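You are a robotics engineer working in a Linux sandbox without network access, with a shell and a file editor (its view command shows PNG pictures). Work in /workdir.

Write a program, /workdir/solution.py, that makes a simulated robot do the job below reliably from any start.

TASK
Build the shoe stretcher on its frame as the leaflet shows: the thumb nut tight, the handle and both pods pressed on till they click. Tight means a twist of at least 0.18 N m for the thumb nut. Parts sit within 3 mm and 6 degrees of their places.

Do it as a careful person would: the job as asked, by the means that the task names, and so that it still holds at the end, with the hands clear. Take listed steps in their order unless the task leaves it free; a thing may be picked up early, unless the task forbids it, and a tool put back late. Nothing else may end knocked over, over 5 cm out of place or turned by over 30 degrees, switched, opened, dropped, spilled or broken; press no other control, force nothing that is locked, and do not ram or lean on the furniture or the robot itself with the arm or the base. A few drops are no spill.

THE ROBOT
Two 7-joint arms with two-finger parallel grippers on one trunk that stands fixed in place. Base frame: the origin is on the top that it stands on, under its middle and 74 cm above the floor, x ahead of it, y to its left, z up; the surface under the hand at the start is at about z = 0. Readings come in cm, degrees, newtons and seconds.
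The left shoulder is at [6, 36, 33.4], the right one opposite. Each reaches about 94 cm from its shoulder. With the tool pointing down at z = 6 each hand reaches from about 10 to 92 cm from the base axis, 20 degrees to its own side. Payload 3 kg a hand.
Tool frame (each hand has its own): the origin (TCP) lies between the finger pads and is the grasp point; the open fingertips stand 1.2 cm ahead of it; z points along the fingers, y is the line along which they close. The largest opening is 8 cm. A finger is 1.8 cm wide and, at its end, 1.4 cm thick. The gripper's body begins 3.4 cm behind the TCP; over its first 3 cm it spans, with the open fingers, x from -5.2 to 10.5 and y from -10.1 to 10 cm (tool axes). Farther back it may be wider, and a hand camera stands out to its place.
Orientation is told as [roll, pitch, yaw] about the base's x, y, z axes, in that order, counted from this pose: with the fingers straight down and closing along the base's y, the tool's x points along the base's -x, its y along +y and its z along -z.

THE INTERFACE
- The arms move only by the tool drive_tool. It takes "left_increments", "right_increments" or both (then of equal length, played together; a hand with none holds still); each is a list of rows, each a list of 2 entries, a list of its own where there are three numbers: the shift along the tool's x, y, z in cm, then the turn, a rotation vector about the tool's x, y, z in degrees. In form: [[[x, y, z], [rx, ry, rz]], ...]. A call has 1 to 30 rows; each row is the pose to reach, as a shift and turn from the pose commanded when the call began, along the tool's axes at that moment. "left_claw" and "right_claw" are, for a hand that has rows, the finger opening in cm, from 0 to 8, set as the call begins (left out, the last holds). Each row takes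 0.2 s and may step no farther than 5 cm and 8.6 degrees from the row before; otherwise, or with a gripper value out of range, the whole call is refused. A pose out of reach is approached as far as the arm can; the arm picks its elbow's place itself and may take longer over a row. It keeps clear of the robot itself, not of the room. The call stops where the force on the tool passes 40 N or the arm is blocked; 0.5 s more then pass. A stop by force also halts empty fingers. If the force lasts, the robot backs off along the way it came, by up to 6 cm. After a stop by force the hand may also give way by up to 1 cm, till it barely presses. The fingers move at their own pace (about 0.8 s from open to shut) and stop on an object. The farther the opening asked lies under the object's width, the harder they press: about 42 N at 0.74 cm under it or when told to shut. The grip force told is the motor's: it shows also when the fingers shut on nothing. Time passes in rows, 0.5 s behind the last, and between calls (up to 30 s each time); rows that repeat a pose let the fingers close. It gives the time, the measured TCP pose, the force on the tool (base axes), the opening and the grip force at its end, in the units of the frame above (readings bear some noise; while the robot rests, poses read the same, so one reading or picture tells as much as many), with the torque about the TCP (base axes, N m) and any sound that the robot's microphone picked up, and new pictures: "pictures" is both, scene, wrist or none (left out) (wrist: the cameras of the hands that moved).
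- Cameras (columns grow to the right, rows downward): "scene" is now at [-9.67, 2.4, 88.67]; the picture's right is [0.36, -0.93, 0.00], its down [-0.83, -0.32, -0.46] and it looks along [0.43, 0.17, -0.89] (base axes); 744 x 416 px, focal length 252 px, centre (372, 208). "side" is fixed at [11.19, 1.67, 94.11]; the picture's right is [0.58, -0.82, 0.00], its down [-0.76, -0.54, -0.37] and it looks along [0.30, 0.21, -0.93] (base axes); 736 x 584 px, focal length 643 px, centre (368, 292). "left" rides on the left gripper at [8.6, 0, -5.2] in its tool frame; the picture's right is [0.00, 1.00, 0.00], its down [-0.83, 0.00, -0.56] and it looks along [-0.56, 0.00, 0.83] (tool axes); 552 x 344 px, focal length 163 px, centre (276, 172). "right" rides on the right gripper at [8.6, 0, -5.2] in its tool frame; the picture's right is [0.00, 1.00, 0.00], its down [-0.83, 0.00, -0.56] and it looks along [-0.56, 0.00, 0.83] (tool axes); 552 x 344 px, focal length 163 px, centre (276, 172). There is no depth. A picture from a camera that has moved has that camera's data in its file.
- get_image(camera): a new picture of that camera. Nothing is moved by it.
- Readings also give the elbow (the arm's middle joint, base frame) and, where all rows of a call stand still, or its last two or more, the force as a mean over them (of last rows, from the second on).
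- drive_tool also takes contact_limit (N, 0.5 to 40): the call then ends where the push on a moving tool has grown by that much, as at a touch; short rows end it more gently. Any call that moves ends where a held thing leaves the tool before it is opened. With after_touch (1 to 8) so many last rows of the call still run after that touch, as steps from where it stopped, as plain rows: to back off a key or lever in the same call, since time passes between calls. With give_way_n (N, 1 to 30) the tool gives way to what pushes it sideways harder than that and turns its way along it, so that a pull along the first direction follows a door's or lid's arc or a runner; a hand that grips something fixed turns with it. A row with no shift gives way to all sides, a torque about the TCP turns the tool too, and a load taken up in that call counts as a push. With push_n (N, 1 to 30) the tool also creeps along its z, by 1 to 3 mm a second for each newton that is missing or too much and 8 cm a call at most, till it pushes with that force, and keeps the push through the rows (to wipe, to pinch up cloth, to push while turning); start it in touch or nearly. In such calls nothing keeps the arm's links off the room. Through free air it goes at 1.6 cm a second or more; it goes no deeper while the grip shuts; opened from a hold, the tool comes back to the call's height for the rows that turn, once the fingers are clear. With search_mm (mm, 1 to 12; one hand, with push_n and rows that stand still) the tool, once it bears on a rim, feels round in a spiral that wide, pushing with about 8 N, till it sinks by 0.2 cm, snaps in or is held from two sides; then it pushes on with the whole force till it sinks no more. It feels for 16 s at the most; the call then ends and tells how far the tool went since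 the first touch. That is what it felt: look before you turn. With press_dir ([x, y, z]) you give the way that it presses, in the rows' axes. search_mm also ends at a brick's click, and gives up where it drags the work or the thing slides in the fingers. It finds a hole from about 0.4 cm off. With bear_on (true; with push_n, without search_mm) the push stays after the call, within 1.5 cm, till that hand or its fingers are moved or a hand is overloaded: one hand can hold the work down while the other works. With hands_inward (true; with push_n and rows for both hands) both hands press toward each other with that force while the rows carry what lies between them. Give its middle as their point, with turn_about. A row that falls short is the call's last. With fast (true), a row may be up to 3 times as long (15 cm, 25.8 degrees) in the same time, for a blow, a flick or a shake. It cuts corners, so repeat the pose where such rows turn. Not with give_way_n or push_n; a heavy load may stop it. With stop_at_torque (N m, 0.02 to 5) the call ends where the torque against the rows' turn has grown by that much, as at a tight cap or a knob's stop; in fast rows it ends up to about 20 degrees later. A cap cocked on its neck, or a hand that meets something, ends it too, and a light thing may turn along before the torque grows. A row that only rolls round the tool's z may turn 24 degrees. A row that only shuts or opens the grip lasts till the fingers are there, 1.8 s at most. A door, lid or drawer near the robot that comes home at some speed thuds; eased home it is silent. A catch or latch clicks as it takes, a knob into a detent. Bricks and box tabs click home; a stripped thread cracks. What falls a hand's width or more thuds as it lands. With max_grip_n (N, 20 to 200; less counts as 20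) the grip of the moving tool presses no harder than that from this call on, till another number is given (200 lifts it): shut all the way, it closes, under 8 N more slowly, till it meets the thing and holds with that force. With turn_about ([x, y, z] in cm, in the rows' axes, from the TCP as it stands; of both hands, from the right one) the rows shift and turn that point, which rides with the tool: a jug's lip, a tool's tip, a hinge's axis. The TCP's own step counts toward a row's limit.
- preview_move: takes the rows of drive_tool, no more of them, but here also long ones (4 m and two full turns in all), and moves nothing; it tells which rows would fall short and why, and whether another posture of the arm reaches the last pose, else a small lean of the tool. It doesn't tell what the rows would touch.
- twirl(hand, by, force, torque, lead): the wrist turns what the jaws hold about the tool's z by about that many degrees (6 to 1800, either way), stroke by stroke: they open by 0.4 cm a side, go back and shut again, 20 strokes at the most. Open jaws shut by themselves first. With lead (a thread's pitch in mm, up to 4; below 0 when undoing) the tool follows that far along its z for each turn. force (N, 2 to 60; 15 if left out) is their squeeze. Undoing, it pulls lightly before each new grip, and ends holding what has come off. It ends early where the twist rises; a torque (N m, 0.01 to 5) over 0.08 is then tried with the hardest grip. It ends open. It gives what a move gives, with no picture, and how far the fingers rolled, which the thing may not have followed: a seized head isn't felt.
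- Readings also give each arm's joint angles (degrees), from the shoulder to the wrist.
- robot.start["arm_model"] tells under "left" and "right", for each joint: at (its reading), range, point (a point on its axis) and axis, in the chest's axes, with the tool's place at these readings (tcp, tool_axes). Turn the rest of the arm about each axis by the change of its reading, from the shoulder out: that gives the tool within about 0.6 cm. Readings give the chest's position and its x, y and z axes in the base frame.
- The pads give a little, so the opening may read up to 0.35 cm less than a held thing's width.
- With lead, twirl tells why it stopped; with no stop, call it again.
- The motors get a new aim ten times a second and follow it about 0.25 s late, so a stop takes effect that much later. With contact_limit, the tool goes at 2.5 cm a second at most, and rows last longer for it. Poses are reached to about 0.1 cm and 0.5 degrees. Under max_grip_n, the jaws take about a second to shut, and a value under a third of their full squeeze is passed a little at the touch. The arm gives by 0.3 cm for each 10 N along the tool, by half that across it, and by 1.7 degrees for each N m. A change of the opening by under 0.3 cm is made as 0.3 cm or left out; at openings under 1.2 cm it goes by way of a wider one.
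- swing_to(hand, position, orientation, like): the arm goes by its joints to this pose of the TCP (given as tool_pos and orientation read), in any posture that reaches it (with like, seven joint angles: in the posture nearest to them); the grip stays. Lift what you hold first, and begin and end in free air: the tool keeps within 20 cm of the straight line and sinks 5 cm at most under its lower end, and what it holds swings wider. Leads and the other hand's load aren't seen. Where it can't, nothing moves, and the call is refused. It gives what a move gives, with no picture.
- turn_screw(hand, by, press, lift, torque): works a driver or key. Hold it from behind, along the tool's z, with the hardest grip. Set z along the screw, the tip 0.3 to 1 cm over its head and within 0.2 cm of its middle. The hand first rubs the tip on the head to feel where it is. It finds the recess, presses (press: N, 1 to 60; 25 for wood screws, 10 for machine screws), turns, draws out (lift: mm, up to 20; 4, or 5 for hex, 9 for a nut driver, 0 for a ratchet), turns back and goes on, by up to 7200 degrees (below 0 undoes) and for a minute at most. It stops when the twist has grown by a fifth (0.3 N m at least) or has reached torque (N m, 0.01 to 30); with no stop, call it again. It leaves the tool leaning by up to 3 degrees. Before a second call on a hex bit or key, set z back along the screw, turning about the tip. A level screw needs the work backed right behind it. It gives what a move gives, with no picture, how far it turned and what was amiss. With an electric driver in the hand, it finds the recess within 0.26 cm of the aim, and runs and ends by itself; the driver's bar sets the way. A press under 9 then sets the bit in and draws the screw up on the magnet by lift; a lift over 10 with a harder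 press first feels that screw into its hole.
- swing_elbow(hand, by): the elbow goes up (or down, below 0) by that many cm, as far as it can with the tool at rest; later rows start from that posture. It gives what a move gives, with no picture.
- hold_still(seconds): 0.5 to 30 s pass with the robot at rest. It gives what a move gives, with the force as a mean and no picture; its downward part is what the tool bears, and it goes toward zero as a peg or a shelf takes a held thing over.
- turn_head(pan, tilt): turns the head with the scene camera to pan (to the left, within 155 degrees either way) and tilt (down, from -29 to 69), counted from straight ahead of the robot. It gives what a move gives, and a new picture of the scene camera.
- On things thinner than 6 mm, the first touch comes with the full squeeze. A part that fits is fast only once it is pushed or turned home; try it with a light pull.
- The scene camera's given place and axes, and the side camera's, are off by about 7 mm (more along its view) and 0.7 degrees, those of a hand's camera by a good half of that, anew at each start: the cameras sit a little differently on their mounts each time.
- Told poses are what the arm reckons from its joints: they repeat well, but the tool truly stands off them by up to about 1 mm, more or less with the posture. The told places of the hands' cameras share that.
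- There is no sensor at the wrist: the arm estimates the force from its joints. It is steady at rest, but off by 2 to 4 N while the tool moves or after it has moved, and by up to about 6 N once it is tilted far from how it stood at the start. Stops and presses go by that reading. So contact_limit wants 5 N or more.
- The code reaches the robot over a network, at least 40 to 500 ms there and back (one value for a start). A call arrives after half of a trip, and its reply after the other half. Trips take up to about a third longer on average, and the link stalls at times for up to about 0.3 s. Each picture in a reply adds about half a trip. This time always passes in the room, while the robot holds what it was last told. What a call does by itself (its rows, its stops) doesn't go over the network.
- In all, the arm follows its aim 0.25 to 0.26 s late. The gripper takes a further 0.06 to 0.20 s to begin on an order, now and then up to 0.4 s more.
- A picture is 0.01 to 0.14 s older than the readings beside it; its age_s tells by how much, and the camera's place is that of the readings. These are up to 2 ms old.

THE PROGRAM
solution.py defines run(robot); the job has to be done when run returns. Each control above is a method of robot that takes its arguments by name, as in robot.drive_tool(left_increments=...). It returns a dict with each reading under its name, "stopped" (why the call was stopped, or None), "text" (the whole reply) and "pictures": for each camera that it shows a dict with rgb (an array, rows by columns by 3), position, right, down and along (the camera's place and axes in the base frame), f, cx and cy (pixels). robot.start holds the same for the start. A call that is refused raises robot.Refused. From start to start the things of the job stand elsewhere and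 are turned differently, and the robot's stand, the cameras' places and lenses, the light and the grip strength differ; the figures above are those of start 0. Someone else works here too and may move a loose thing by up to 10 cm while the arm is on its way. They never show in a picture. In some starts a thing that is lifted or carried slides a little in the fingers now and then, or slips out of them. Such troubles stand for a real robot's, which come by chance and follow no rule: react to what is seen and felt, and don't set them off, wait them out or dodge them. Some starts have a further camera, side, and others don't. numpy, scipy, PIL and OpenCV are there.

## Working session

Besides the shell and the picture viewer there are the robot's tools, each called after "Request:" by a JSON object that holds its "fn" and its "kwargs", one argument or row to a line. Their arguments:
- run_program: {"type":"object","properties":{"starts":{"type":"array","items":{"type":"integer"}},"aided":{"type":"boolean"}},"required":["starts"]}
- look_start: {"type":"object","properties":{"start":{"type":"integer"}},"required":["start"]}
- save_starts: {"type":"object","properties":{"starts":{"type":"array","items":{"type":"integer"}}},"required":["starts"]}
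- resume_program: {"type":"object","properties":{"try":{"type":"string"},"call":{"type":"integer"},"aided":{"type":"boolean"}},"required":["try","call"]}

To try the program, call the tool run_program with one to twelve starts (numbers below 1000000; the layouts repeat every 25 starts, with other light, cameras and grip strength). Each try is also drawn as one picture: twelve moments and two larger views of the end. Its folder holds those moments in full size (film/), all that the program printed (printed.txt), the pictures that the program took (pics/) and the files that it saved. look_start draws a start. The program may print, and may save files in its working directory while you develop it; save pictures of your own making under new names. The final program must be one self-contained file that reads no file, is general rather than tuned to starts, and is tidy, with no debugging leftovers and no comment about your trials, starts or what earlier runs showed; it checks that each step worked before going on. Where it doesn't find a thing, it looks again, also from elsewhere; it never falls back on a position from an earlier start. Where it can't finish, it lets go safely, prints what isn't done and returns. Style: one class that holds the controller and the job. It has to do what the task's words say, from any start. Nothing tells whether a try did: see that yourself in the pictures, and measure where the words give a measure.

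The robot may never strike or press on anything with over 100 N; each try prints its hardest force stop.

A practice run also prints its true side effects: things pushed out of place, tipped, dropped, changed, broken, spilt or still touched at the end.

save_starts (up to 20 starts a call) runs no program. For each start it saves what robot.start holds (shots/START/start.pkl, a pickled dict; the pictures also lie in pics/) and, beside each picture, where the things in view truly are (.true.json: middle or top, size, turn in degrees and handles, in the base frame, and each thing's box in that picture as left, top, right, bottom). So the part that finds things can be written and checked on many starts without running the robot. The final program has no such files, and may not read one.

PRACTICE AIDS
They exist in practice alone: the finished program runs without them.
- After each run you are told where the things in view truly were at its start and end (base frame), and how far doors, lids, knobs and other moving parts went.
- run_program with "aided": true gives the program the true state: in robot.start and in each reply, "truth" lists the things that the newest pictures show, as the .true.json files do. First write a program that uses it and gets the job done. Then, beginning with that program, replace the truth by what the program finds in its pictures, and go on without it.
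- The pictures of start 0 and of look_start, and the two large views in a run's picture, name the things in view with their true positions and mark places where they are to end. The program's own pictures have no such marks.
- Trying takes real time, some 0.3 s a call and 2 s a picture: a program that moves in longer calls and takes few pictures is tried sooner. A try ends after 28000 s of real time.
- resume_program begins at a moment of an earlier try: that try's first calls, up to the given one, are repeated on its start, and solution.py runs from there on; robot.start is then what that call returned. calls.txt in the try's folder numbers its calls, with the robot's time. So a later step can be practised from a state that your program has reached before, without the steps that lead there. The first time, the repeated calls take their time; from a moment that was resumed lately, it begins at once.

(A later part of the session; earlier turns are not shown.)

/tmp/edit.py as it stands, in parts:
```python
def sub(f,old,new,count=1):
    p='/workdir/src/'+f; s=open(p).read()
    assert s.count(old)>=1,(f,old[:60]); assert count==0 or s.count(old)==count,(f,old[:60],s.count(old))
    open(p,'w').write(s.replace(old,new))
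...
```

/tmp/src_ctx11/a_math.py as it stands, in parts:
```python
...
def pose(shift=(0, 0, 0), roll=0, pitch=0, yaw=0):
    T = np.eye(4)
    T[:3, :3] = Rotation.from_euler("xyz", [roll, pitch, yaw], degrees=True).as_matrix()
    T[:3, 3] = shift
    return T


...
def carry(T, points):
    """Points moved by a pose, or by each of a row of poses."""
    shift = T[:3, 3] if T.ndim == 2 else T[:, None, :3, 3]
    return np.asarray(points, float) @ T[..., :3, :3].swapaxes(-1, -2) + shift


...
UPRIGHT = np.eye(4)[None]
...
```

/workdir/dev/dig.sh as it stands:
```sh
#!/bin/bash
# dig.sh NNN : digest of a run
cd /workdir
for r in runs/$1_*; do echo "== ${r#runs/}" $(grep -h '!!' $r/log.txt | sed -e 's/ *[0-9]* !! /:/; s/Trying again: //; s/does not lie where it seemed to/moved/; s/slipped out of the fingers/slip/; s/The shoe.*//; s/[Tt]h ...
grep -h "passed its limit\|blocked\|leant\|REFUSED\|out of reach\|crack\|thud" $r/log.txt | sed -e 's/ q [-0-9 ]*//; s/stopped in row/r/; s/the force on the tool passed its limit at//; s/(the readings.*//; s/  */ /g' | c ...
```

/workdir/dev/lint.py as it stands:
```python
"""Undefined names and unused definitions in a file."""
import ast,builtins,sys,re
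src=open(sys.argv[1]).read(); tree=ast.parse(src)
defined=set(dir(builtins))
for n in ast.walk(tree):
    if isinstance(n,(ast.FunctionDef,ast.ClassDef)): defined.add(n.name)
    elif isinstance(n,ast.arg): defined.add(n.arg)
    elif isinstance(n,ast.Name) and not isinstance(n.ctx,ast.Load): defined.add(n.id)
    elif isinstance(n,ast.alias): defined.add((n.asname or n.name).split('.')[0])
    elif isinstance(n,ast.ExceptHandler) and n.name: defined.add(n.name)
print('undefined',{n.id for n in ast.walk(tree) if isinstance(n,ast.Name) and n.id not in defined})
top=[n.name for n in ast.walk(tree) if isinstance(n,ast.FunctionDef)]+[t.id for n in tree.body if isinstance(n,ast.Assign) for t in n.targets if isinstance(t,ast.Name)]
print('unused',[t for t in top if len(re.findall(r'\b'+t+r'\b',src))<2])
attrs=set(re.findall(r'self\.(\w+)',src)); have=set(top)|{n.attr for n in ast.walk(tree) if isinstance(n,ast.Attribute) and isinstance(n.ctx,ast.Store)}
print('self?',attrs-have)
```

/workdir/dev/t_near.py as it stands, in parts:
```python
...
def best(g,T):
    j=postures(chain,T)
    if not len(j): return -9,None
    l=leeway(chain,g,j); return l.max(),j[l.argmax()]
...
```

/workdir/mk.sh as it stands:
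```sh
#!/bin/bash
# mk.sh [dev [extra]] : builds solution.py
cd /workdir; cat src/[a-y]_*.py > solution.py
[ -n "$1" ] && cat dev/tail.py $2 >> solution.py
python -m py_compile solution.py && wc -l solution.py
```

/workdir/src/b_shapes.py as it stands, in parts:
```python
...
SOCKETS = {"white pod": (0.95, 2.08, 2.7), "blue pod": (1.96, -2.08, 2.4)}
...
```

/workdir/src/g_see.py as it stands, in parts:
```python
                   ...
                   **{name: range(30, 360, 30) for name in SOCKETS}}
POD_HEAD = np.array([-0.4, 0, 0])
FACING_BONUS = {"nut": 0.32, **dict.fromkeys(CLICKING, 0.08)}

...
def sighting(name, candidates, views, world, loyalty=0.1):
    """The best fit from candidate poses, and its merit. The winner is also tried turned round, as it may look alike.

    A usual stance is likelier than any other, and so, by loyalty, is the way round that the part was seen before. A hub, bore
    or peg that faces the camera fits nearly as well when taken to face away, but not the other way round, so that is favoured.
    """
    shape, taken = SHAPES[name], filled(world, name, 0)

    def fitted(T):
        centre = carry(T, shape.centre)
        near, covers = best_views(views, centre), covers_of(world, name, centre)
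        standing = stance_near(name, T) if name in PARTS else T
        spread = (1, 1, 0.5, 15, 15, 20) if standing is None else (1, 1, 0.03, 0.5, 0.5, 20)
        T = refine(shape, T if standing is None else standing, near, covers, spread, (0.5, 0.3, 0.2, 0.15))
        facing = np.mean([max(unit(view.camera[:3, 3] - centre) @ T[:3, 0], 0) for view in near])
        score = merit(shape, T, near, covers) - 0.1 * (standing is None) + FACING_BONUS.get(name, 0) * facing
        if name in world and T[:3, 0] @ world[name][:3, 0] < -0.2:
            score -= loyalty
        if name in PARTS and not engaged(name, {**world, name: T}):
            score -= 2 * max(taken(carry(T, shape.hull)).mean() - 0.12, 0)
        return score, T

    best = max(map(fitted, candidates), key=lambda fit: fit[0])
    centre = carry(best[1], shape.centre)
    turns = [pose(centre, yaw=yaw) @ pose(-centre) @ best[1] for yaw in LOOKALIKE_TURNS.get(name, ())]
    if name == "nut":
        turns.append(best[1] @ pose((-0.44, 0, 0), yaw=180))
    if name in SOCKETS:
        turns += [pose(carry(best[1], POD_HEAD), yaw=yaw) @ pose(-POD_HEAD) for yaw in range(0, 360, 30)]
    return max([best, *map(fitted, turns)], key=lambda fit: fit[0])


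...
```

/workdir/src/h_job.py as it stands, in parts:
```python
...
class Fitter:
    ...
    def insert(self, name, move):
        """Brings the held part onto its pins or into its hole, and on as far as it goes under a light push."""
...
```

View /workdir/pics/tip.png

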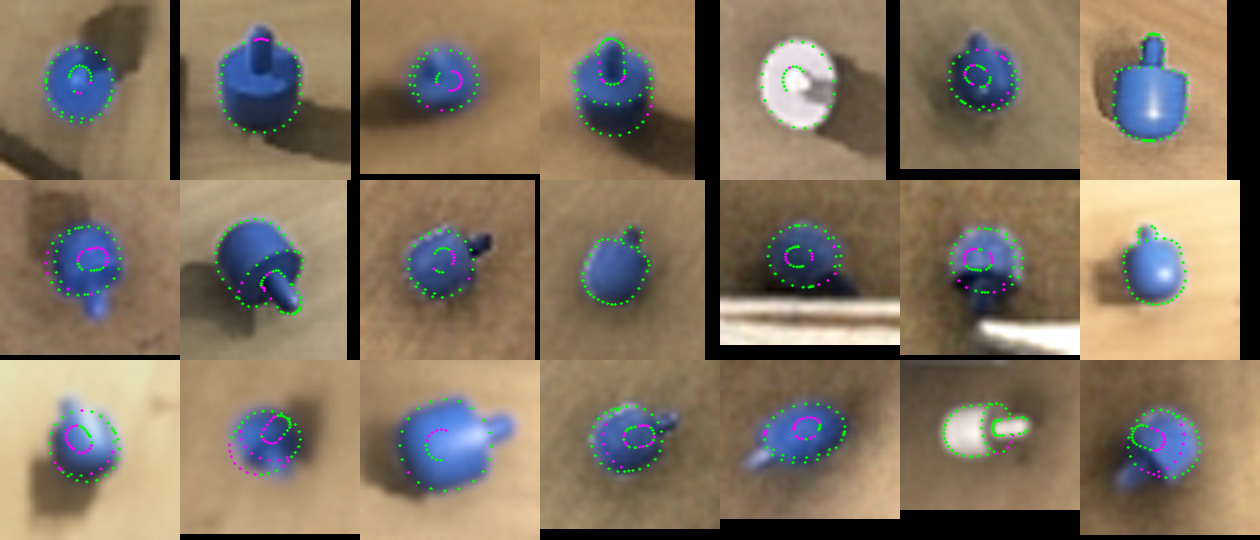

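```bash
cd /workdir; export OMP_NUM_THREADS=1; python - <<'EOF'
import sys; sys.path.insert(0,'/tmp')
from edit import *
sub('g_see.py','''    if name in SOCKETS:
        turns += [pose(carry(best[1], POD_HEAD), yaw=yaw) @ pose(-POD_HEAD) for yaw in range(0, 360, 30)]
''','')
sub('g_see.py','''POD_HEAD = np.array([-0.4, 0, 0])
''','')
sub('g_see.py','''            score -= loyalty
''','''            score -= loyalty
        if name in SOCKETS and T[2, 0] > 0.3 > world.get(name, UPRIGHT[0])[2, 0]:
            score -= 0.2
''')
sub('g_see.py','''fits nearly as well when taken to face away, but not the other way round, so that is favoured.
''','''fits nearly as well when taken to face away, but not the other way round, so that is favoured.
    The head of a pod alone fits as a pod with its peg up, so it takes more to believe that at first.
''')
EOF
grep -n "^UPRIGHT" src/*.py; python dev/t_tip2.py > /tmp/tip_new.txt; paste /tmp/tip_old.txt <(cut -d' ' -f6- /tmp/tip_new.txt); python dev/t_tip.py | head -8
```

```text
src/a_math.py:95:UPRIGHT = np.eye(4)[None]
033_start200 384 blue 2 tipped 2.31 up 1.00 hd 78 2.9s	2.11 up 1.00 hd 78 3.2s
033_start200 387 blue 1 tipped 2.25 up 0.00 hd -11 2.5s	2.25 up 0.00 hd -11 1.6s
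033_start202 484 blue 2 tipped 2.18 up 0.73 hd 12 2.6s	2.07 up 0.00 hd -159 2.7s
033_start202 486 blue 1 tipped 2.29 up 1.00 hd 156 1.9s	2.21 up 0.00 hd 13 1.6s
033_start211 342 white 2 tipped 2.20 up 0.99 hd 64 2.8s	2.00 up 0.99 hd 64 2.3s
033_start201 370 blue 2 flat 2.19 up 0.77 hd 7 3.1s	2.11 up -0.00 hd -117 2.6s
033_start204 421 blue 1 flat 2.13 up 0.51 hd -147 1.7s	1.98 up 0.00 hd -144 1.3s
033_start211 425 blue 2 flat 2.16 up 0.83 hd 100 2.7s	1.99 up 0.00 hd -125 2.2s
034_start300 36 blue 1 flat 2.00 up 0.00 hd -3 1.5s	2.00 up 0.00 hd -3 1.4s
034_start303 51 blue 2 flat 2.16 up 0.93 hd -47 3.1s	2.10 up -0.00 hd 59 2.1s
034_start305 311 blue 2 flat 2.03 up -0.00 hd 102 2.8s	2.03 up -0.00 hd 102 2.1s
034_start311 467 blue 2 flat 2.18 up 0.70 hd -54 2.7s	1.98 up 0.70 hd -54 2.1s
034_start311 483 blue 2 flat 2.12 up 0.76 hd -51 3.1s	1.95 up -0.00 hd -16 2.5s
035_start316 43 blue 2 flat 1.88 up 0.00 hd -180 2.5s	1.88 up 0.00 hd -180 2.2s
035_start320 48 blue 2 flat 1.89 up 0.95 hd -103 2.1s	1.75 up 0.00 hd 129 2.0s
037_start420 35 blue 13 flat 1.80 up 0.74 hd -170 3.8s	1.61 up 0.00 hd -126 3.8s
037_start420 275 blue 1 flat 2.24 up 0.74 hd 4 1.4s	2.04 up 0.74 hd 4 1.4s
038_start403 51 blue 2 flat 2.13 up 0.84 hd -16 2.8s	2.04 up -0.00 hd 57 2.8s
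039_start513 32 blue 13 flat 2.18 up 0.69 hd 172 2.7s	2.09 up -0.00 hd 48 3.0s
039_start513 32 white 13 flat 1.74 up -0.00 hd -166 3.7s	1.74 up -0.00 hd -166 4.2s
039_start513 315 blue 2 flat 1.73 up 0.85 hd 29 2.0s	1.68 up -0.00 hd 47 2.0s
033_start200 387 blue 2.25 up 0.00 | 2.05 up 1.00
033_start200 389 blue 1.96 up -0.00 | 2.09 up 1.00
033_start201 377 blue 2.19 up 0.00 | 1.92 up 0.73
033_start202 486 blue 2.22 up 0.00 | 2.09 up 1.00
033_start202 494 blue 1.84 up 0.00 | 2.14 up 1.00
033_start204 421 blue 1.99 up 0.00 | 1.89 up 0.71
033_start211 344 white 1.78 up -0.00 | 2.04 up 1.00
033_start211 436 blue 2.37 up -0.00 | 1.97 up 0.99Traceback (most recent call last):
  File "/workdir/dev/t_tip.py", line 10, in <module>
    print(run,n,c,' | '.join('%.2f up %.2f'%(s,T[2,0]) for s,T in out),flush=True)
    ~~~~~^^^^^^^^^^^^^^^^^^^^^^^^^^^^^^^^^^^^^^^^^^^^^^^^^^^^^^^^^^^^^^^^^^^^^^^^^
BrokenPipeError: [Errno 32] Broken pipe
Exception ignored on flushing sys.stdout:
BrokenPipeError: [Errno 32] Broken pipe
```

```bash
cd /workdir; ./mk.sh; python dev/lint.py solution.py; ./mk.sh dev
```

```text
2011 solution.py
undefined set()
unused ['__init__']
self? set()
2069 solution.py
```

Request:
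{"fn": "run_program", "kwargs": {
  "starts": [403,511,513,600,601,602,604,605,606,607,608,610]
}}

```text
start 403: the program ran to its end; ended at 768 s after 307 calls; force stops 0; side effects: none; picture: runs/040_start403/film.png
truly, at the start (base frame, cm): left toe half middle [52.3, -4.1, 2.2], turned -90.0 degrees; right toe half middle [23.6, -4.7, 2.2], turned -85.0 degrees; heel block middle [40.3, 37.7, 2.2], turned 172.0 degrees; cone spindle middle [28.0, 24.7, 2.6], turned 88.0 degrees; knurled wheel middle [47.0, 28.8, 3.4], turned 94.0 degrees; yoke plate middle [47.5, 22.5, 1.8], turned -86.0 degrees; thumb nut middle [11.3, 18.3, 0.7], turned -21.0 degrees; stretcher handle middle [28.6, 38.5, 2.6], turned 88.0 degrees; white bunion pod middle [15.5, 10.6, 0.8], turned -41.0 degrees; blue bunion pod middle [40.4, -9.7, 0.8], turned -120.0 degrees; leaflet middle [64.6, 12.0, 13.3], turned -90.0 degrees; fittings board middle [47.8, 18.8, 1.0], turned -86.0 degrees; stretcher frame middle [36.5, 9.8, 4.0], turned -90.0 degrees; green strap middle [43.5, 56.5, 0.4]; green strap end middle [33.7, 56.6, 0.6], turned -90.0 degrees; green strap end middle [53.3, 56.6, 0.6], turned -90.0 degrees
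truly, at the end (base frame, cm): left toe half middle [38.8, 3.3, 3.6], turned -90.0 degrees; right toe half middle [34.3, 3.4, 3.6], turned -90.0 degrees; heel block middle [36.6, 17.0, 3.6], turned -90.0 degrees; cone spindle middle [36.6, 16.1, 3.8], turned 0.0 degrees; knurled wheel middle [36.6, 22.0, 3.7], turned 1.0 degrees; yoke plate middle [36.5, 6.6, 5.9], turned -90.0 degrees; thumb nut middle [36.6, 5.6, 6.8], turned -61.0 degrees; stretcher handle middle [36.6, 25.3, 3.8], turned 165.0 degrees; white bunion pod middle [39.0, 2.4, 4.3], turned -68.0 degrees; blue bunion pod middle [34.1, 1.4, 4.0], turned -149.0 degrees; stretcher frame middle [36.6, 9.7, 4.0], turned -90.0 degrees; fittings board middle [47.8, 18.8, 1.0], turned -86.0 degrees; pale lift middle [36.4, -23.0, 0.4], turned -95.0 degrees; dark lift middle [27.5, -22.9, 0.4], turned -83.0 degrees; leaflet middle [64.6, 12.0, 13.3], turned -90.0 degrees; rubber top piece middle [45.0, -23.0, 0.4], turned -80.0 degrees
307 The shoe stretcher is built.

start 511: the program ran to its end; ended at 840 s after 346 calls; force stops 0; side effects: none; picture: runs/040_start511/film.png
truly, at the start (base frame, cm): left toe half middle [47.7, -7.0, 2.2], turned -105.0 degrees; right toe half middle [19.4, -2.2, 2.2], turned -53.0 degrees; heel block middle [31.5, 41.0, 2.2], turned -164.0 degrees; cone spindle middle [22.8, 17.9, 2.6], turned 79.0 degrees; knurled wheel middle [48.9, 31.5, 3.4], turned 85.0 degrees; yoke plate middle [48.3, 25.2, 1.8], turned -95.0 degrees; thumb nut middle [36.5, 28.7, 0.7], turned 85.0 degrees; stretcher handle middle [25.6, 31.4, 2.6], turned 79.0 degrees; white bunion pod middle [29.3, -0.7, 0.8], turned -165.0 degrees; blue bunion pod middle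 [43.4, 5.0, 0.8], turned 150.0 degrees; leaflet middle [64.6, 12.0, 13.3], turned -90.0 degrees; green strap end middle [33.7, 56.6, 0.6], turned -90.0 degrees; green strap middle [43.5, 56.5, 0.4]; red strap end middle [35.6, 62.6, 0.6], turned -90.0 degrees; red strap middle [43.5, 62.6, 0.4]; green strap end middle [53.3, 56.6, 0.6], turned -90.0 degrees
truly, at the end (base frame, cm): left toe half middle [38.7, 3.3, 3.6], turned -90.0 degrees; right toe half middle [34.1, 3.3, 3.6], turned -90.0 degrees; heel block middle [36.5, 17.0, 3.6], turned -90.0 degrees; cone spindle middle [36.5, 16.1, 3.8], turned 0.0 degrees; knurled wheel middle [36.5, 22.0, 3.7], turned 0.0 degrees; yoke plate middle [36.4, 6.6, 5.9], turned -90.0 degrees; thumb nut middle [36.4, 5.6, 6.8], turned -14.0 degrees; stretcher handle middle [36.5, 25.3, 3.8], turned 179.0 degrees; white bunion pod middle [38.9, 2.3, 4.3], turned -71.0 degrees; blue bunion pod middle [33.9, 1.4, 4.0], turned -141.0 degrees; stretcher frame middle [36.4, 9.7, 4.0], turned -90.0 degrees; spindle rest middle [23.5, 21.4, 1.2], turned -102.0 degrees; pale lift middle [36.4, -23.0, 0.4], turned -95.0 degrees; dark lift middle [27.5, -22.9, 0.4], turned -83.0 degrees; fittings board middle [47.9, 21.6, 1.0], turned -95.0 degrees; leaflet middle [64.6, 12.0, 13.3], turned -90.0 degrees
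346 The shoe stretcher is built.

start 513: the program ran to its end; ended at 913 s after 344 calls; force stops 0; side effects: none; picture: runs/040_start513/film.png
truly, at the start (base frame, cm): left toe half middle [43.1, -5.1, 2.2], turned -90.0 degrees; right toe half middle [19.9, -4.6, 2.2], turned -100.0 degrees; heel block middle [34.6, 28.9, 2.2], turned -138.0 degrees; cone spindle middle [17.4, 14.8, 2.6], turned 66.0 degrees; knurled wheel middle [43.6, 33.3, 3.4], turned 101.0 degrees; yoke plate middle [44.8, 27.1, 1.8], turned -79.0 degrees; thumb nut middle [41.5, 40.4, 0.7], turned -81.0 degrees; stretcher handle middle [23.1, 27.3, 2.6], turned 66.0 degrees; white bunion pod middle [54.4, 36.0, 0.8], turned 7.0 degrees; blue bunion pod middle [62.1, 38.3, 0.8], turned -135.0 degrees; leaflet middle [64.6, 12.0, 13.3], turned -90.0 degrees; stretcher frame middle [36.5, 9.8, 4.0], turned -90.0 degrees; green strap middle [43.5, 56.5, 0.4]; green strap end middle [53.3, 56.6, 0.6], turned -90.0 degrees; fittings board middle [45.5, 23.5, 1.0], turned -79.0 degrees; red strap end middle [51.4, 62.6, 0.6], turned -90.0 degrees
truly, at the end (base frame, cm): left toe half middle [38.7, 3.3, 3.6], turned -90.0 degrees; right toe half middle [34.2, 3.3, 3.6], turned -90.0 degrees; heel block middle [36.4, 16.9, 3.6], turned -90.0 degrees; cone spindle middle [36.4, 16.1, 3.8], turned -180.0 degrees; knurled wheel middle [36.4, 21.9, 3.7], turned 180.0 degrees; yoke plate middle [36.4, 6.6, 5.9], turned -90.0 degrees; thumb nut middle [36.4, 5.5, 6.8], turned -109.0 degrees; stretcher handle middle [36.3, 25.3, 3.8], turned 180.0 degrees; white bunion pod middle [38.9, 2.3, 4.3], turned -64.0 degrees; blue bunion pod middle [34.0, 1.3, 4.0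], turned -149.0 degrees; stretcher frame middle [36.4, 9.7, 4.0], turned -90.0 degrees; spindle rest middle [18.9, 18.0, 1.2], turned -114.0 degrees; pale lift middle [36.4, -23.0, 0.4], turned -95.0 degrees; dark lift middle [27.5, -22.9, 0.4], turned -83.0 degrees; fittings board middle [45.5, 23.5, 1.0], turned -79.0 degrees; leaflet middle [64.6, 12.0, 13.3], turned -90.0 degrees
344 The shoe stretcher is built.

start 600: the program ran to its end; ended at 952 s after 338 calls; force stops 0; side effects: none; picture: runs/040_start600/film.png
truly, at the start (base frame, cm): left toe half middle [47.7, 0.0, 2.2], turned -60.0 degrees; right toe half middle [25.0, -5.7, 2.2], turned -121.0 degrees; heel block middle [48.6, 41.9, 2.2], turned -63.0 degrees; cone spindle middle [25.7, 26.8, 2.6], turned 77.0 degrees; knurled wheel middle [48.7, 32.0, 3.4], turned 92.0 degrees; yoke plate middle [48.9, 25.6, 1.8], turned -88.0 degrees; thumb nut middle [42.0, 12.6, 0.7], turned -20.0 degrees; stretcher handle middle [28.7, 40.2, 2.6], turned 77.0 degrees; white bunion pod middle [42.1, 32.7, 0.8], turned -110.0 degrees; blue bunion pod middle [34.9, 31.9, 0.8], turned 176.0 degrees; leaflet middle [64.6, 17.0, 13.3], turned -90.0 degrees; green strap end middle [33.7, 61.6, 0.6], turned -90.0 degrees; green strap middle [43.5, 61.5, 0.4]; red strap end middle [35.6, 67.6, 0.6], turned -90.0 degrees; spindle rest middle [26.5, 30.3, 1.2], turned -103.0 degrees; red strap middle [43.5, 67.6, 0.4]
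truly, at the end (base frame, cm): left toe half middle [38.8, 8.5, 3.6], turned -89.0 degrees; right toe half middle [34.2, 8.4, 3.6], turned -90.0 degrees; heel block middle [36.4, 22.1, 3.6], turned -90.0 degrees; cone spindle middle [36.5, 21.2, 3.8], turned 0.0 degrees; knurled wheel middle [36.5, 27.0, 3.7], turned 0.0 degrees; yoke plate middle [36.5, 11.7, 5.9], turned -90.0 degrees; thumb nut middle [36.5, 10.7, 6.8], turned -52.0 degrees; stretcher handle middle [36.5, 30.5, 3.8], turned 6.0 degrees; white bunion pod middle [39.0, 7.5, 4.3], turned -86.0 degrees; blue bunion pod middle [34.0, 6.5, 4.0], turned -94.0 degrees; stretcher frame middle [36.5, 14.8, 4.0], turned -90.0 degrees; fittings board middle [49.0, 22.0, 1.0], turned -88.0 degrees; pale lift middle [36.4, -18.0, 0.4], turned -95.0 degrees; dark lift middle [27.5, -17.9, 0.4], turned -83.0 degrees; spindle rest middle [26.4, 30.3, 1.2], turned -103.0 degrees; leaflet middle [64.6, 17.0, 13.3], turned -90.0 degrees
338 The shoe stretcher is built.

start 601: the program ran to its end; ended at 755 s after 310 calls; force stops 0; side effects: none; picture: runs/040_start601/film.png
truly, at the start (base frame, cm): left toe half middle [46.1, 3.6, 2.2], turned -88.0 degrees; right toe half middle [23.9, 3.3, 2.2], turned -97.0 degrees; heel block middle [38.8, 43.5, 2.2], turned -154.0 degrees; cone spindle middle [27.8, 25.8, 2.6], turned 88.0 degrees; knurled wheel middle [49.8, 35.5, 3.4], turned 148.0 degrees; yoke plate middle [49.9, 29.2, 1.8], turned -89.0 degrees; thumb nut middle [46.7, 15.4, 1.1], turned 96.0 degrees; stretcher handle middle [28.3, 39.5, 2.6], turned 88.0 degrees; white bunion pod middle [29.6, 9.7, 0.8], turned -5.0 degrees; blue bunion pod middle [36.8, -6.9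, 0.8], turned 134.0 degrees; leaflet middle [64.6, 17.0, 13.3], turned -90.0 degrees; rubber top piece middle [45.0, -18.0, 0.4], turned -80.0 degrees; stretcher frame middle [36.5, 14.8, 4.0], turned -90.0 degrees; wing nut middle [52.3, -20.2, 1.2], turned -90.0 degrees; pale lift middle [36.3, -18.0, 0.4], turned -95.0 degrees; green strap end middle [33.7, 61.6, 0.6], turned -90.0 degrees
truly, at the end (base frame, cm): left toe half middle [38.8, 8.3, 3.6], turned -91.0 degrees; right toe half middle [34.2, 8.3, 3.6], turned -90.0 degrees; heel block middle [36.5, 22.0, 3.6], turned -90.0 degrees; cone spindle middle [36.5, 21.1, 3.8], turned 180.0 degrees; knurled wheel middle [36.4, 27.0, 3.7], turned 1.0 degrees; yoke plate middle [36.5, 11.6, 5.9], turned -90.0 degrees; thumb nut middle [36.5, 10.6, 6.8], turned 106.0 degrees; stretcher handle middle [36.5, 30.4, 3.8], turned 179.0 degrees; white bunion pod middle [38.9, 7.3, 4.3], turned -58.0 degrees; blue bunion pod middle [34.0, 6.3, 4.0], turned -133.0 degrees; stretcher frame middle [36.5, 14.7, 4.0], turned -90.0 degrees; spindle rest middle [27.9, 29.3, 1.2], turned -92.0 degrees; pale lift middle [36.3, -18.0, 0.4], turned -95.0 degrees; dark lift middle [27.5, -17.9, 0.4], turned -83.0 degrees; fittings board middle [50.0, 25.5, 1.0], turned -89.0 degrees; leaflet middle [64.6, 17.0, 13.3], turned -90.0 degrees
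310 The shoe stretcher is built.

start 602: the program ran to its end; ended at 825 s after 313 calls; force stops 0; side effects: none; picture: runs/040_start602/film.png
truly, at the start (base frame, cm): left toe half middle [44.9, -10.6, 2.2], turned -79.0 degrees; right toe half middle [21.5, -8.0, 2.2], turned -98.0 degrees; heel block middle [48.1, 39.9, 2.2], turned 6.0 degrees; cone spindle middle [24.1, 20.3, 2.6], turned 87.0 degrees; knurled wheel middle [45.2, 29.8, 3.4], turned 97.0 degrees; yoke plate middle [45.9, 23.5, 1.8], turned -83.0 degrees; thumb nut middle [28.9, 1.8, 0.7], turned -125.0 degrees; stretcher handle middle [24.8, 34.0, 2.6], turned 87.0 degrees; white bunion pod middle [27.6, 20.5, 0.8], turned -11.0 degrees; blue bunion pod middle [31.3, -8.0, 0.8], turned 84.0 degrees; leaflet middle [64.6, 12.0, 13.3], turned -90.0 degrees; green strap end middle [53.3, 56.6, 0.6], turned -90.0 degrees; stretcher frame middle [36.5, 9.8, 4.0], turned -90.0 degrees; green strap middle [43.5, 56.5, 0.4]; fittings board middle [46.4, 19.9, 1.0], turned -83.0 degrees; red strap end middle [51.4, 62.6, 0.6], turned -90.0 degrees
truly, at the end (base frame, cm): left toe half middle [38.8, 3.3, 3.6], turned -90.0 degrees; right toe half middle [34.3, 3.3, 3.6], turned -90.0 degrees; heel block middle [36.5, 17.0, 3.6], turned -90.0 degrees; cone spindle middle [36.6, 16.1, 3.8], turned 0.0 degrees; knurled wheel middle [36.6, 21.9, 3.7], turned 0.0 degrees; yoke plate middle [36.5, 6.6, 5.9], turned -90.0 degrees; thumb nut middle [36.5, 5.6, 6.8], turned -139.0 degrees; stretcher handle middle [36.7, 25.3, 3.8], turned 179.0 degrees; white bunion pod middle [39.0, 2.3, 4.3], turned -28.0 degrees; blue bunion pod middle [34.0, 1.4, 4.0], turned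 -158.0 degrees; stretcher frame middle [36.5, 9.7, 4.0], turned -90.0 degrees; fittings board middle [46.4, 19.9, 1.0], turned -83.0 degrees; pale lift middle [36.4, -23.0, 0.4], turned -95.0 degrees; spindle rest middle [24.3, 23.3, 1.2], turned -93.0 degrees; dark lift middle [27.5, -22.9, 0.4], turned -83.0 degrees; leaflet middle [64.6, 12.0, 13.3], turned -90.0 degrees
313 The shoe stretcher is built.

start 604: the program ran to its end; ended at 807 s after 303 calls; force stops 0; side effects: none; picture: runs/040_start604/film.png
truly, at the start (base frame, cm): left toe half middle [49.2, -9.4, 2.2], turned -109.0 degrees; right toe half middle [19.3, -1.5, 2.2], turned -88.0 degrees; heel block middle [45.6, 40.7, 2.2], turned -85.0 degrees; cone spindle middle [18.8, 18.5, 2.6], turned 78.0 degrees; knurled wheel middle [44.6, 27.9, 3.4], turned 91.0 degrees; yoke plate middle [44.7, 21.5, 1.8], turned -89.0 degrees; thumb nut middle [30.8, 30.0, 0.7], turned 9.0 degrees; stretcher handle middle [21.6, 32.0, 2.6], turned 78.0 degrees; white bunion pod middle [26.6, 0.0, 0.8], turned -89.0 degrees; blue bunion pod middle [30.3, 6.4, 0.8], turned 149.0 degrees; leaflet middle [64.6, 12.0, 13.3], turned -90.0 degrees; fittings board middle [44.7, 17.9, 1.0], turned -89.0 degrees; green strap middle [43.5, 56.5, 0.4]; stretcher frame middle [36.5, 9.8, 4.0], turned -90.0 degrees; green strap end middle [33.7, 56.6, 0.6], turned -90.0 degrees; green strap end middle [53.3, 56.6, 0.6], turned -90.0 degrees
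truly, at the end (base frame, cm): left toe half middle [38.8, 3.3, 3.6], turned -90.0 degrees; right toe half middle [34.3, 3.3, 3.6], turned -90.0 degrees; heel block middle [36.6, 17.0, 3.6], turned -90.0 degrees; cone spindle middle [36.6, 16.1, 3.8], turned 180.0 degrees; knurled wheel middle [36.6, 22.0, 3.7], turned 179.0 degrees; yoke plate middle [36.5, 6.6, 5.9], turned -90.0 degrees; thumb nut middle [36.6, 5.6, 6.8], turned -3.0 degrees; stretcher handle middle [36.6, 25.3, 3.8], turned 180.0 degrees; white bunion pod middle [39.0, 2.4, 4.3], turned -78.0 degrees; blue bunion pod middle [34.1, 1.4, 4.0], turned -139.0 degrees; stretcher frame middle [36.6, 9.7, 4.0], turned -90.0 degrees; fittings board middle [44.7, 17.9, 1.0], turned -89.0 degrees; pale lift middle [36.4, -23.0, 0.4], turned -95.0 degrees; dark lift middle [27.5, -22.9, 0.4], turned -83.0 degrees; spindle rest middle [19.5, 22.0, 1.2], turned -102.0 degrees; leaflet middle [64.6, 12.0, 13.3], turned -90.0 degrees
303 The shoe stretcher is built.

start 605: the program ran to its end; ended at 857 s after 320 calls; force stops 0; side effects: none; picture: runs/040_start605/film.png
truly, at the start (base frame, cm): left toe half middle [48.7, -7.5, 2.2], turned -88.0 degrees; right toe half middle [15.6, 1.5, 2.2], turned -119.0 degrees; heel block middle [43.3, 42.3, 2.2], turned -8.0 degrees; cone spindle middle [28.3, 19.6, 2.6], turned 89.0 degrees; knurled wheel middle [45.4, 27.7, 3.4], turned 85.0 degrees; yoke plate middle [44.9, 21.3, 1.8], turned -94.0 degrees; thumb nut middle [45.4, 34.7, 0.7], turned 178.0 degrees; stretcher handle middle [28.7, 33.3, 2.6], turned 89.0 degrees; white bunion pod middle [50.4, 14.3, 0.8], turned 58.0 degrees; blue bunion pod middle [36.3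, 31.7, 0.8], turned 5.0 degrees; leaflet middle [64.6, 12.0, 13.3], turned -90.0 degrees; green strap middle [43.5, 56.5, 0.4]; green strap end middle [53.3, 56.6, 0.6], turned -90.0 degrees; red strap middle [43.5, 62.6, 0.4]; green strap end middle [33.7, 56.6, 0.6], turned -90.0 degrees; red strap end middle [51.4, 62.6, 0.6], turned -90.0 degrees
truly, at the end (base frame, cm): left toe half middle [38.7, 3.3, 3.6], turned -90.0 degrees; right toe half middle [34.2, 3.3, 3.6], turned -90.0 degrees; heel block middle [36.4, 17.0, 3.6], turned -90.0 degrees; cone spindle middle [36.4, 16.1, 3.8], turned 0.0 degrees; knurled wheel middle [36.4, 21.9, 3.7], turned 1.0 degrees; yoke plate middle [36.4, 6.6, 5.9], turned -90.0 degrees; thumb nut middle [36.4, 5.5, 6.8], turned 155.0 degrees; stretcher handle middle [36.4, 25.4, 3.8], turned 180.0 degrees; white bunion pod middle [38.9, 2.3, 4.3], turned 48.0 degrees; blue bunion pod middle [34.0, 1.3, 4.0], turned -129.0 degrees; stretcher frame middle [36.4, 9.7, 4.0], turned -90.0 degrees; fittings board middle [44.7, 17.7, 1.0], turned -94.0 degrees; spindle rest middle [28.4, 23.2, 1.2], turned -91.0 degrees; pale lift middle [36.4, -23.0, 0.4], turned -95.0 degrees; dark lift middle [27.5, -22.9, 0.4], turned -83.0 degrees; leaflet middle [64.6, 12.0, 13.3], turned -90.0 degrees
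320 The shoe stretcher is built.

start 606: the program ran to its end; ended at 765 s after 297 calls; force stops 0; side effects: none; picture: runs/040_start606/film.png
truly, at the start (base frame, cm): left toe half middle [45.6, 11.0, 2.2], turned -88.0 degrees; right toe half middle [26.7, 11.2, 2.2], turned -75.0 degrees; heel block middle [48.3, 55.8, 2.2], turned 108.0 degrees; cone spindle middle [21.9, 36.4, 2.6], turned 113.0 degrees; knurled wheel middle [44.9, 47.7, 3.4], turned 90.0 degrees; yoke plate middle [45.0, 41.4, 1.8], turned -90.0 degrees; thumb nut middle [36.3, 50.1, 0.7], turned -173.0 degrees; stretcher handle middle [16.6, 49.0, 2.6], turned 113.0 degrees; white bunion pod middle [34.7, 59.5, 0.8], turned -65.0 degrees; blue bunion pod middle [38.8, 14.4, 0.8], turned -28.0 degrees; leaflet middle [64.6, 32.0, 13.3], turned -90.0 degrees; wing nut middle [52.3, -5.1, 1.2], turned -90.0 degrees; rubber top piece middle [45.0, -3.0, 0.4], turned -80.0 degrees; fittings board middle [45.0, 37.7, 1.0], turned -90.0 degrees; spindle rest middle [20.5, 39.7, 1.2], turned -67.0 degrees; stretcher frame middle [36.5, 29.8, 4.0], turned -90.0 degrees
truly, at the end (base frame, cm): left toe half middle [38.7, 23.5, 3.6], turned -90.0 degrees; right toe half middle [34.2, 23.5, 3.6], turned -90.0 degrees; heel block middle [36.4, 37.1, 3.6], turned -90.0 degrees; cone spindle middle [36.4, 36.2, 3.8], turned 1.0 degrees; knurled wheel middle [36.4, 42.2, 3.7], turned 1.0 degrees; yoke plate middle [36.4, 26.8, 5.9], turned -90.0 degrees; thumb nut middle [36.4, 25.7, 6.8], turned 155.0 degrees; stretcher handle middle [36.4, 45.5, 3.8], turned 179.0 degrees; white bunion pod middle [38.9, 22.5, 4.3], turned -79.0 degrees; blue bunion pod middle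 [34.0, 21.5, 4.0], turned -129.0 degrees; stretcher frame middle [36.4, 29.8, 4.0], turned -90.0 degrees; fittings board middle [45.0, 37.7, 1.0], turned -90.0 degrees; spindle rest middle [20.5, 39.7, 1.2], turned -67.0 degrees; pale lift middle [36.3, -3.0, 0.4], turned -95.0 degrees; dark lift middle [27.5, -2.9, 0.4], turned -83.0 degrees; leaflet middle [64.6, 32.0, 13.3], turned -90.0 degrees
297 The shoe stretcher is built.

start 607: the program ran to its end; ended at 933 s after 314 calls; force stops 0; side effects: none; picture: runs/040_start607/film.png
truly, at the start (base frame, cm): left toe half middle [50.4, -1.3, 2.2], turned -91.0 degrees; right toe half middle [23.3, 5.4, 2.2], turned -117.0 degrees; heel block middle [28.1, 50.8, 2.2], turned -106.0 degrees; cone spindle middle [23.5, 28.6, 2.6], turned 112.0 degrees; knurled wheel middle [45.0, 33.0, 3.4], turned 92.0 degrees; yoke plate middle [45.2, 26.6, 1.8], turned -88.0 degrees; thumb nut middle [49.3, 45.3, 0.7], turned 173.0 degrees; stretcher handle middle [18.4, 41.3, 2.6], turned 112.0 degrees; white bunion pod middle [47.1, 39.1, 0.8], turned -102.0 degrees; blue bunion pod middle [22.1, 15.6, 0.8], turned -62.0 degrees; leaflet middle [64.6, 22.0, 13.3], turned -90.0 degrees; fittings board middle [45.3, 23.0, 1.0], turned -88.0 degrees; wing nut middle [52.3, -15.1, 1.2], turned -90.0 degrees; rubber top piece middle [45.0, -13.0, 0.4], turned -80.0 degrees; stretcher frame middle [36.5, 19.8, 4.0], turned -90.0 degrees; pale lift middle [36.4, -13.0, 0.4], turned -95.0 degrees
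truly, at the end (base frame, cm): left toe half middle [38.8, 13.3, 3.6], turned -90.0 degrees; right toe half middle [34.3, 13.3, 3.6], turned -90.0 degrees; heel block middle [36.6, 27.0, 3.6], turned -90.0 degrees; cone spindle middle [36.6, 26.1, 3.8], turned 0.0 degrees; knurled wheel middle [36.6, 32.0, 3.7], turned 7.0 degrees; yoke plate middle [36.6, 16.6, 5.9], turned -90.0 degrees; thumb nut middle [36.5, 15.6, 6.8], turned 160.0 degrees; stretcher handle middle [36.6, 35.4, 3.8], turned 180.0 degrees; white bunion pod middle [39.0, 12.3, 4.3], turned -61.0 degrees; blue bunion pod middle [34.1, 11.4, 4.0], turned -151.0 degrees; stretcher frame middle [36.5, 19.7, 4.0], turned -90.0 degrees; fittings board middle [45.3, 23.0, 1.0], turned -88.0 degrees; spindle rest middle [22.1, 31.9, 1.2], turned -68.0 degrees; pale lift middle [36.4, -13.0, 0.4], turned -95.0 degrees; dark lift middle [27.5, -12.9, 0.4], turned -83.0 degrees; leaflet middle [64.6, 22.0, 13.3], turned -90.0 degrees
314 The shoe stretcher is built.

start 608: the program ran to its end; ended at 786 s after 325 calls; force stops 0; side effects: none; picture: runs/040_start608/film.png
truly, at the start (base frame, cm): left toe half middle [50.5, -8.2, 2.2], turned -88.0 degrees; right toe half middle [27.5, -9.5, 2.2], turned -121.0 degrees; heel block middle [34.4, 32.2, 2.2], turned -42.0 degrees; cone spindle middle [18.5, 16.8, 2.6], turned 73.0 degrees; knurled wheel middle [48.5, 28.4, 3.4], turned 94.0 degrees; yoke plate middle [48.9, 22.1, 1.8], turned -86.0 degrees; thumb nut middle [41.9, 31.4, 0.7], turned -110.0 degrees; stretcher handle middle [22.5, 30.0, 2.6], turned 73.0 degrees; white bunion pod middle [42.9, 36.3, 0.8], turned 123.0 degrees; blue bunion pod middle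 [41.6, -5.5, 0.8], turned -86.0 degrees; leaflet middle [64.6, 12.0, 13.3], turned -90.0 degrees; green strap middle [43.5, 56.5, 0.4]; green strap end middle [33.7, 56.6, 0.6], turned -90.0 degrees; red strap middle [43.5, 62.6, 0.4]; red strap end middle [35.6, 62.6, 0.6], turned -90.0 degrees; green strap end middle [53.3, 56.6, 0.6], turned -90.0 degrees
truly, at the end (base frame, cm): left toe half middle [38.7, 3.3, 3.6], turned -90.0 degrees; right toe half middle [34.1, 3.3, 3.6], turned -90.0 degrees; heel block middle [36.4, 16.9, 3.6], turned -90.0 degrees; cone spindle middle [36.4, 16.1, 3.8], turned 1.0 degrees; knurled wheel middle [36.4, 22.0, 3.7], turned 1.0 degrees; yoke plate middle [36.5, 6.6, 5.9], turned -90.0 degrees; thumb nut middle [36.4, 5.5, 6.8], turned -174.0 degrees; stretcher handle middle [36.4, 25.3, 3.8], turned 180.0 degrees; white bunion pod middle [38.9, 2.3, 4.3], turned -70.0 degrees; blue bunion pod middle [33.9, 1.3, 4.0], turned -139.0 degrees; stretcher frame middle [36.4, 9.7, 4.0], turned -90.0 degrees; fittings board middle [49.1, 18.4, 1.0], turned -86.0 degrees; spindle rest middle [19.6, 20.3, 1.2], turned -107.0 degrees; pale lift middle [36.4, -23.0, 0.4], turned -95.0 degrees; dark lift middle [27.5, -22.9, 0.4], turned -83.0 degrees; leaflet middle [64.6, 12.0, 13.3], turned -90.0 degrees
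325 The shoe stretcher is built.

start 610: the program ran to its end; ended at 939 s after 376 calls; force stops 0; side effects: none; picture: runs/040_start610/film.png
truly, at the start (base frame, cm): left toe half middle [49.1, -10.6, 2.2], turned -80.0 degrees; right toe half middle [25.4, -1.6, 2.2], turned -123.0 degrees; heel block middle [49.7, 37.4, 2.2], turned -163.0 degrees; cone spindle middle [20.5, 20.4, 2.6], turned 72.0 degrees; knurled wheel middle [49.6, 27.1, 3.4], turned 87.0 degrees; yoke plate middle [49.3, 20.8, 1.8], turned -93.0 degrees; thumb nut middle [38.5, 29.6, 0.7], turned -173.0 degrees; stretcher handle middle [24.8, 33.4, 2.6], turned 72.0 degrees; white bunion pod middle [31.8, 26.3, 0.8], turned 111.0 degrees; blue bunion pod middle [42.9, 22.4, 0.8], turned 123.0 degrees; leaflet middle [64.6, 12.0, 13.3], turned -90.0 degrees; fittings board middle [49.1, 17.2, 1.0], turned -93.0 degrees; stretcher frame middle [36.5, 9.8, 4.0], turned -90.0 degrees; green strap middle [43.5, 56.5, 0.4]; green strap end middle [53.3, 56.6, 0.6], turned -90.0 degrees; red strap middle [43.5, 62.6, 0.4]
truly, at the end (base frame, cm): left toe half middle [38.7, 3.3, 3.6], turned -91.0 degrees; right toe half middle [34.2, 3.3, 3.6], turned -91.0 degrees; heel block middle [36.6, 17.0, 3.6], turned -90.0 degrees; cone spindle middle [36.5, 16.1, 3.8], turned 179.0 degrees; knurled wheel middle [36.6, 21.9, 3.7], turned 0.0 degrees; yoke plate middle [36.5, 6.5, 5.9], turned -91.0 degrees; thumb nut middle [36.5, 5.5, 6.8], turned 57.0 degrees; stretcher handle middle [36.6, 25.3, 3.8], turned 178.0 degrees; white bunion pod middle [38.9, 2.4, 4.3], turned -83.0 degrees; blue bunion pod middle [33.9, 1.3, 4.0], turned -133.0 degrees; stretcher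 frame middle [36.5, 9.7, 4.0], turned -90.0 degrees; fittings board middle [49.1, 17.2, 1.0], turned -93.0 degrees; pale lift middle [36.4, -23.0, 0.4], turned -95.0 degrees; dark lift middle [27.5, -22.9, 0.4], turned -83.0 degrees; spindle rest middle [21.7, 23.7, 1.2], turned -108.0 degrees; leaflet middle [64.6, 12.0, 13.3], turned -90.0 degrees
63 the left half slipped out of the fingers.
212 the yoke slipped out of the fingers.
376 The shoe stretcher is built.
```

```bash
cd /workdir; dev/dig.sh 040; grep -h "SEAT spindle" runs/040*/log.txt | cut -c1-100; grep -c "heard" runs/040*/log.txt | tr '\n' ' '
```

```text
== 040_start403 307: cpu 224 | tw 7.93 TQ 11:2
== 040_start511 126:spindle would not go home. 346: cpu 297 | tw 7.85 TQ 85:4
== 040_start513 344: cpu 390 | tw 7.87 TQ 119:3
== 040_start600 338: cpu 341 | tw 7.92 TQ 41:2
== 040_start601 310: cpu 202 | tw 7.79 TQ 126:4
== 040_start602 313: cpu 264 | tw 7.75 TQ 353:5
== 040_start604 303: cpu 299 | tw 7.83 TQ 344:5
== 040_start605 320: cpu 238 | tw 7.81 TQ 45:2
== 040_start606 255:blue pod did not come between fingers. 297: cpu 156 | tw 7.79 TQ 166:4
== 040_start607 314: cpu 294 | tw 7.74 TQ 11:2
== 040_start608 136:heel moved. 325: cpu 213 | tw 7.84 TQ 90:3
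== 040_start610 63:left half slip. 165:heel moved. 212:yoke slip. 353:blue pod moved. 376: cpu 284 | tw 7.72 TQ 90:3
131   266 SEAT spindle s0.68 off [-0.    0.   -0.05] [0.1 0.  0. ] 
105   213 SEAT spindle s0.66 off [-0.01 -0.29  1.39] [-9.  -0.1  0. ] 
112   224 SEAT spindle s0.65 off [ 0.01 -0.27  1.32] [-9.1  0.1 -0.5] 
119   235 SEAT spindle s0.61 off [ 0.   -0.27  1.28] [-9.1  0.1 -0.5] 
126   245 SEAT spindle s0.61 off [ 0.   -0.27  1.24] [-9.1  0.  -0.7] 
128   247 SEAT spindle s0.61 off [ 0.02 -0.27  1.3 ] [-9.2  0.2 -0.6] 
131   258 SEAT spindle s0.61 off [ 0.01 -0.29  1.23] [-9.1  0.1 -0.1] 
134   268 SEAT spindle s0.61 off [-0.01 -0.22  1.41] [-10.1  -0.2  -1.2] 
179   340 SEAT spindle s0.84 off [ 0.01 -0.01 -0.05] [ 0. -0. -0.] 
132   301 SEAT spindle s0.63 off [-0.02  0.02 -0.08] [0.4 0.  1.1] 
145   344 SEAT spindle s0.68 off [ 0.01  0.01 -0.01] [-0.1  0.   0.1] 
118   231 SEAT spindle s0.80 off [ 0.   -0.01 -0.07] [-0.2  0.1 -0.2] 
105   226 SEAT spindle s0.79 off [ 0.01  0.02 -0.07] [-0.2  0.  -0. ] 
107   236 SEAT spindle s0.77 off [ 0.01  0.   -0.02] [-0.4  0.  -0.1] 
131   308 SEAT spindle s0.70 off [ 0.01  0.   -0.07] [-0.1  0.  -0.1] 
118   243 SEAT spindle s0.78 off [0.01 0.   0.02] [-0.3  0.  -0.3] 
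124   307 SEAT spindle s0.59 off [ 0.    0.   -0.12] [ 0.6 -0.   1.1] 
131   255 SEAT spindle s0.69 off [-0.02  0.01  0.01] [-0.  -0.   0.5] 
163   373 SEAT spindle s0.63 off [ 0.   -0.   -0.13] [-0.  -0.   0.1] 
runs/040_start403/log.txt:3 runs/040_start511/log.txt:3 runs/040_start513/log.txt:3 runs/040_start600/log.txt:3 runs/040_start601/log.txt:3 runs/040_start602/log.txt:3 runs/040_start604/log.txt:3 runs/040_start605/log.txt:3 runs/040_start606/log.txt:3 runs/040_start607/log.txt:3 runs/040_start608/log.txt:3 runs/040_start610/log.txt:3 
```

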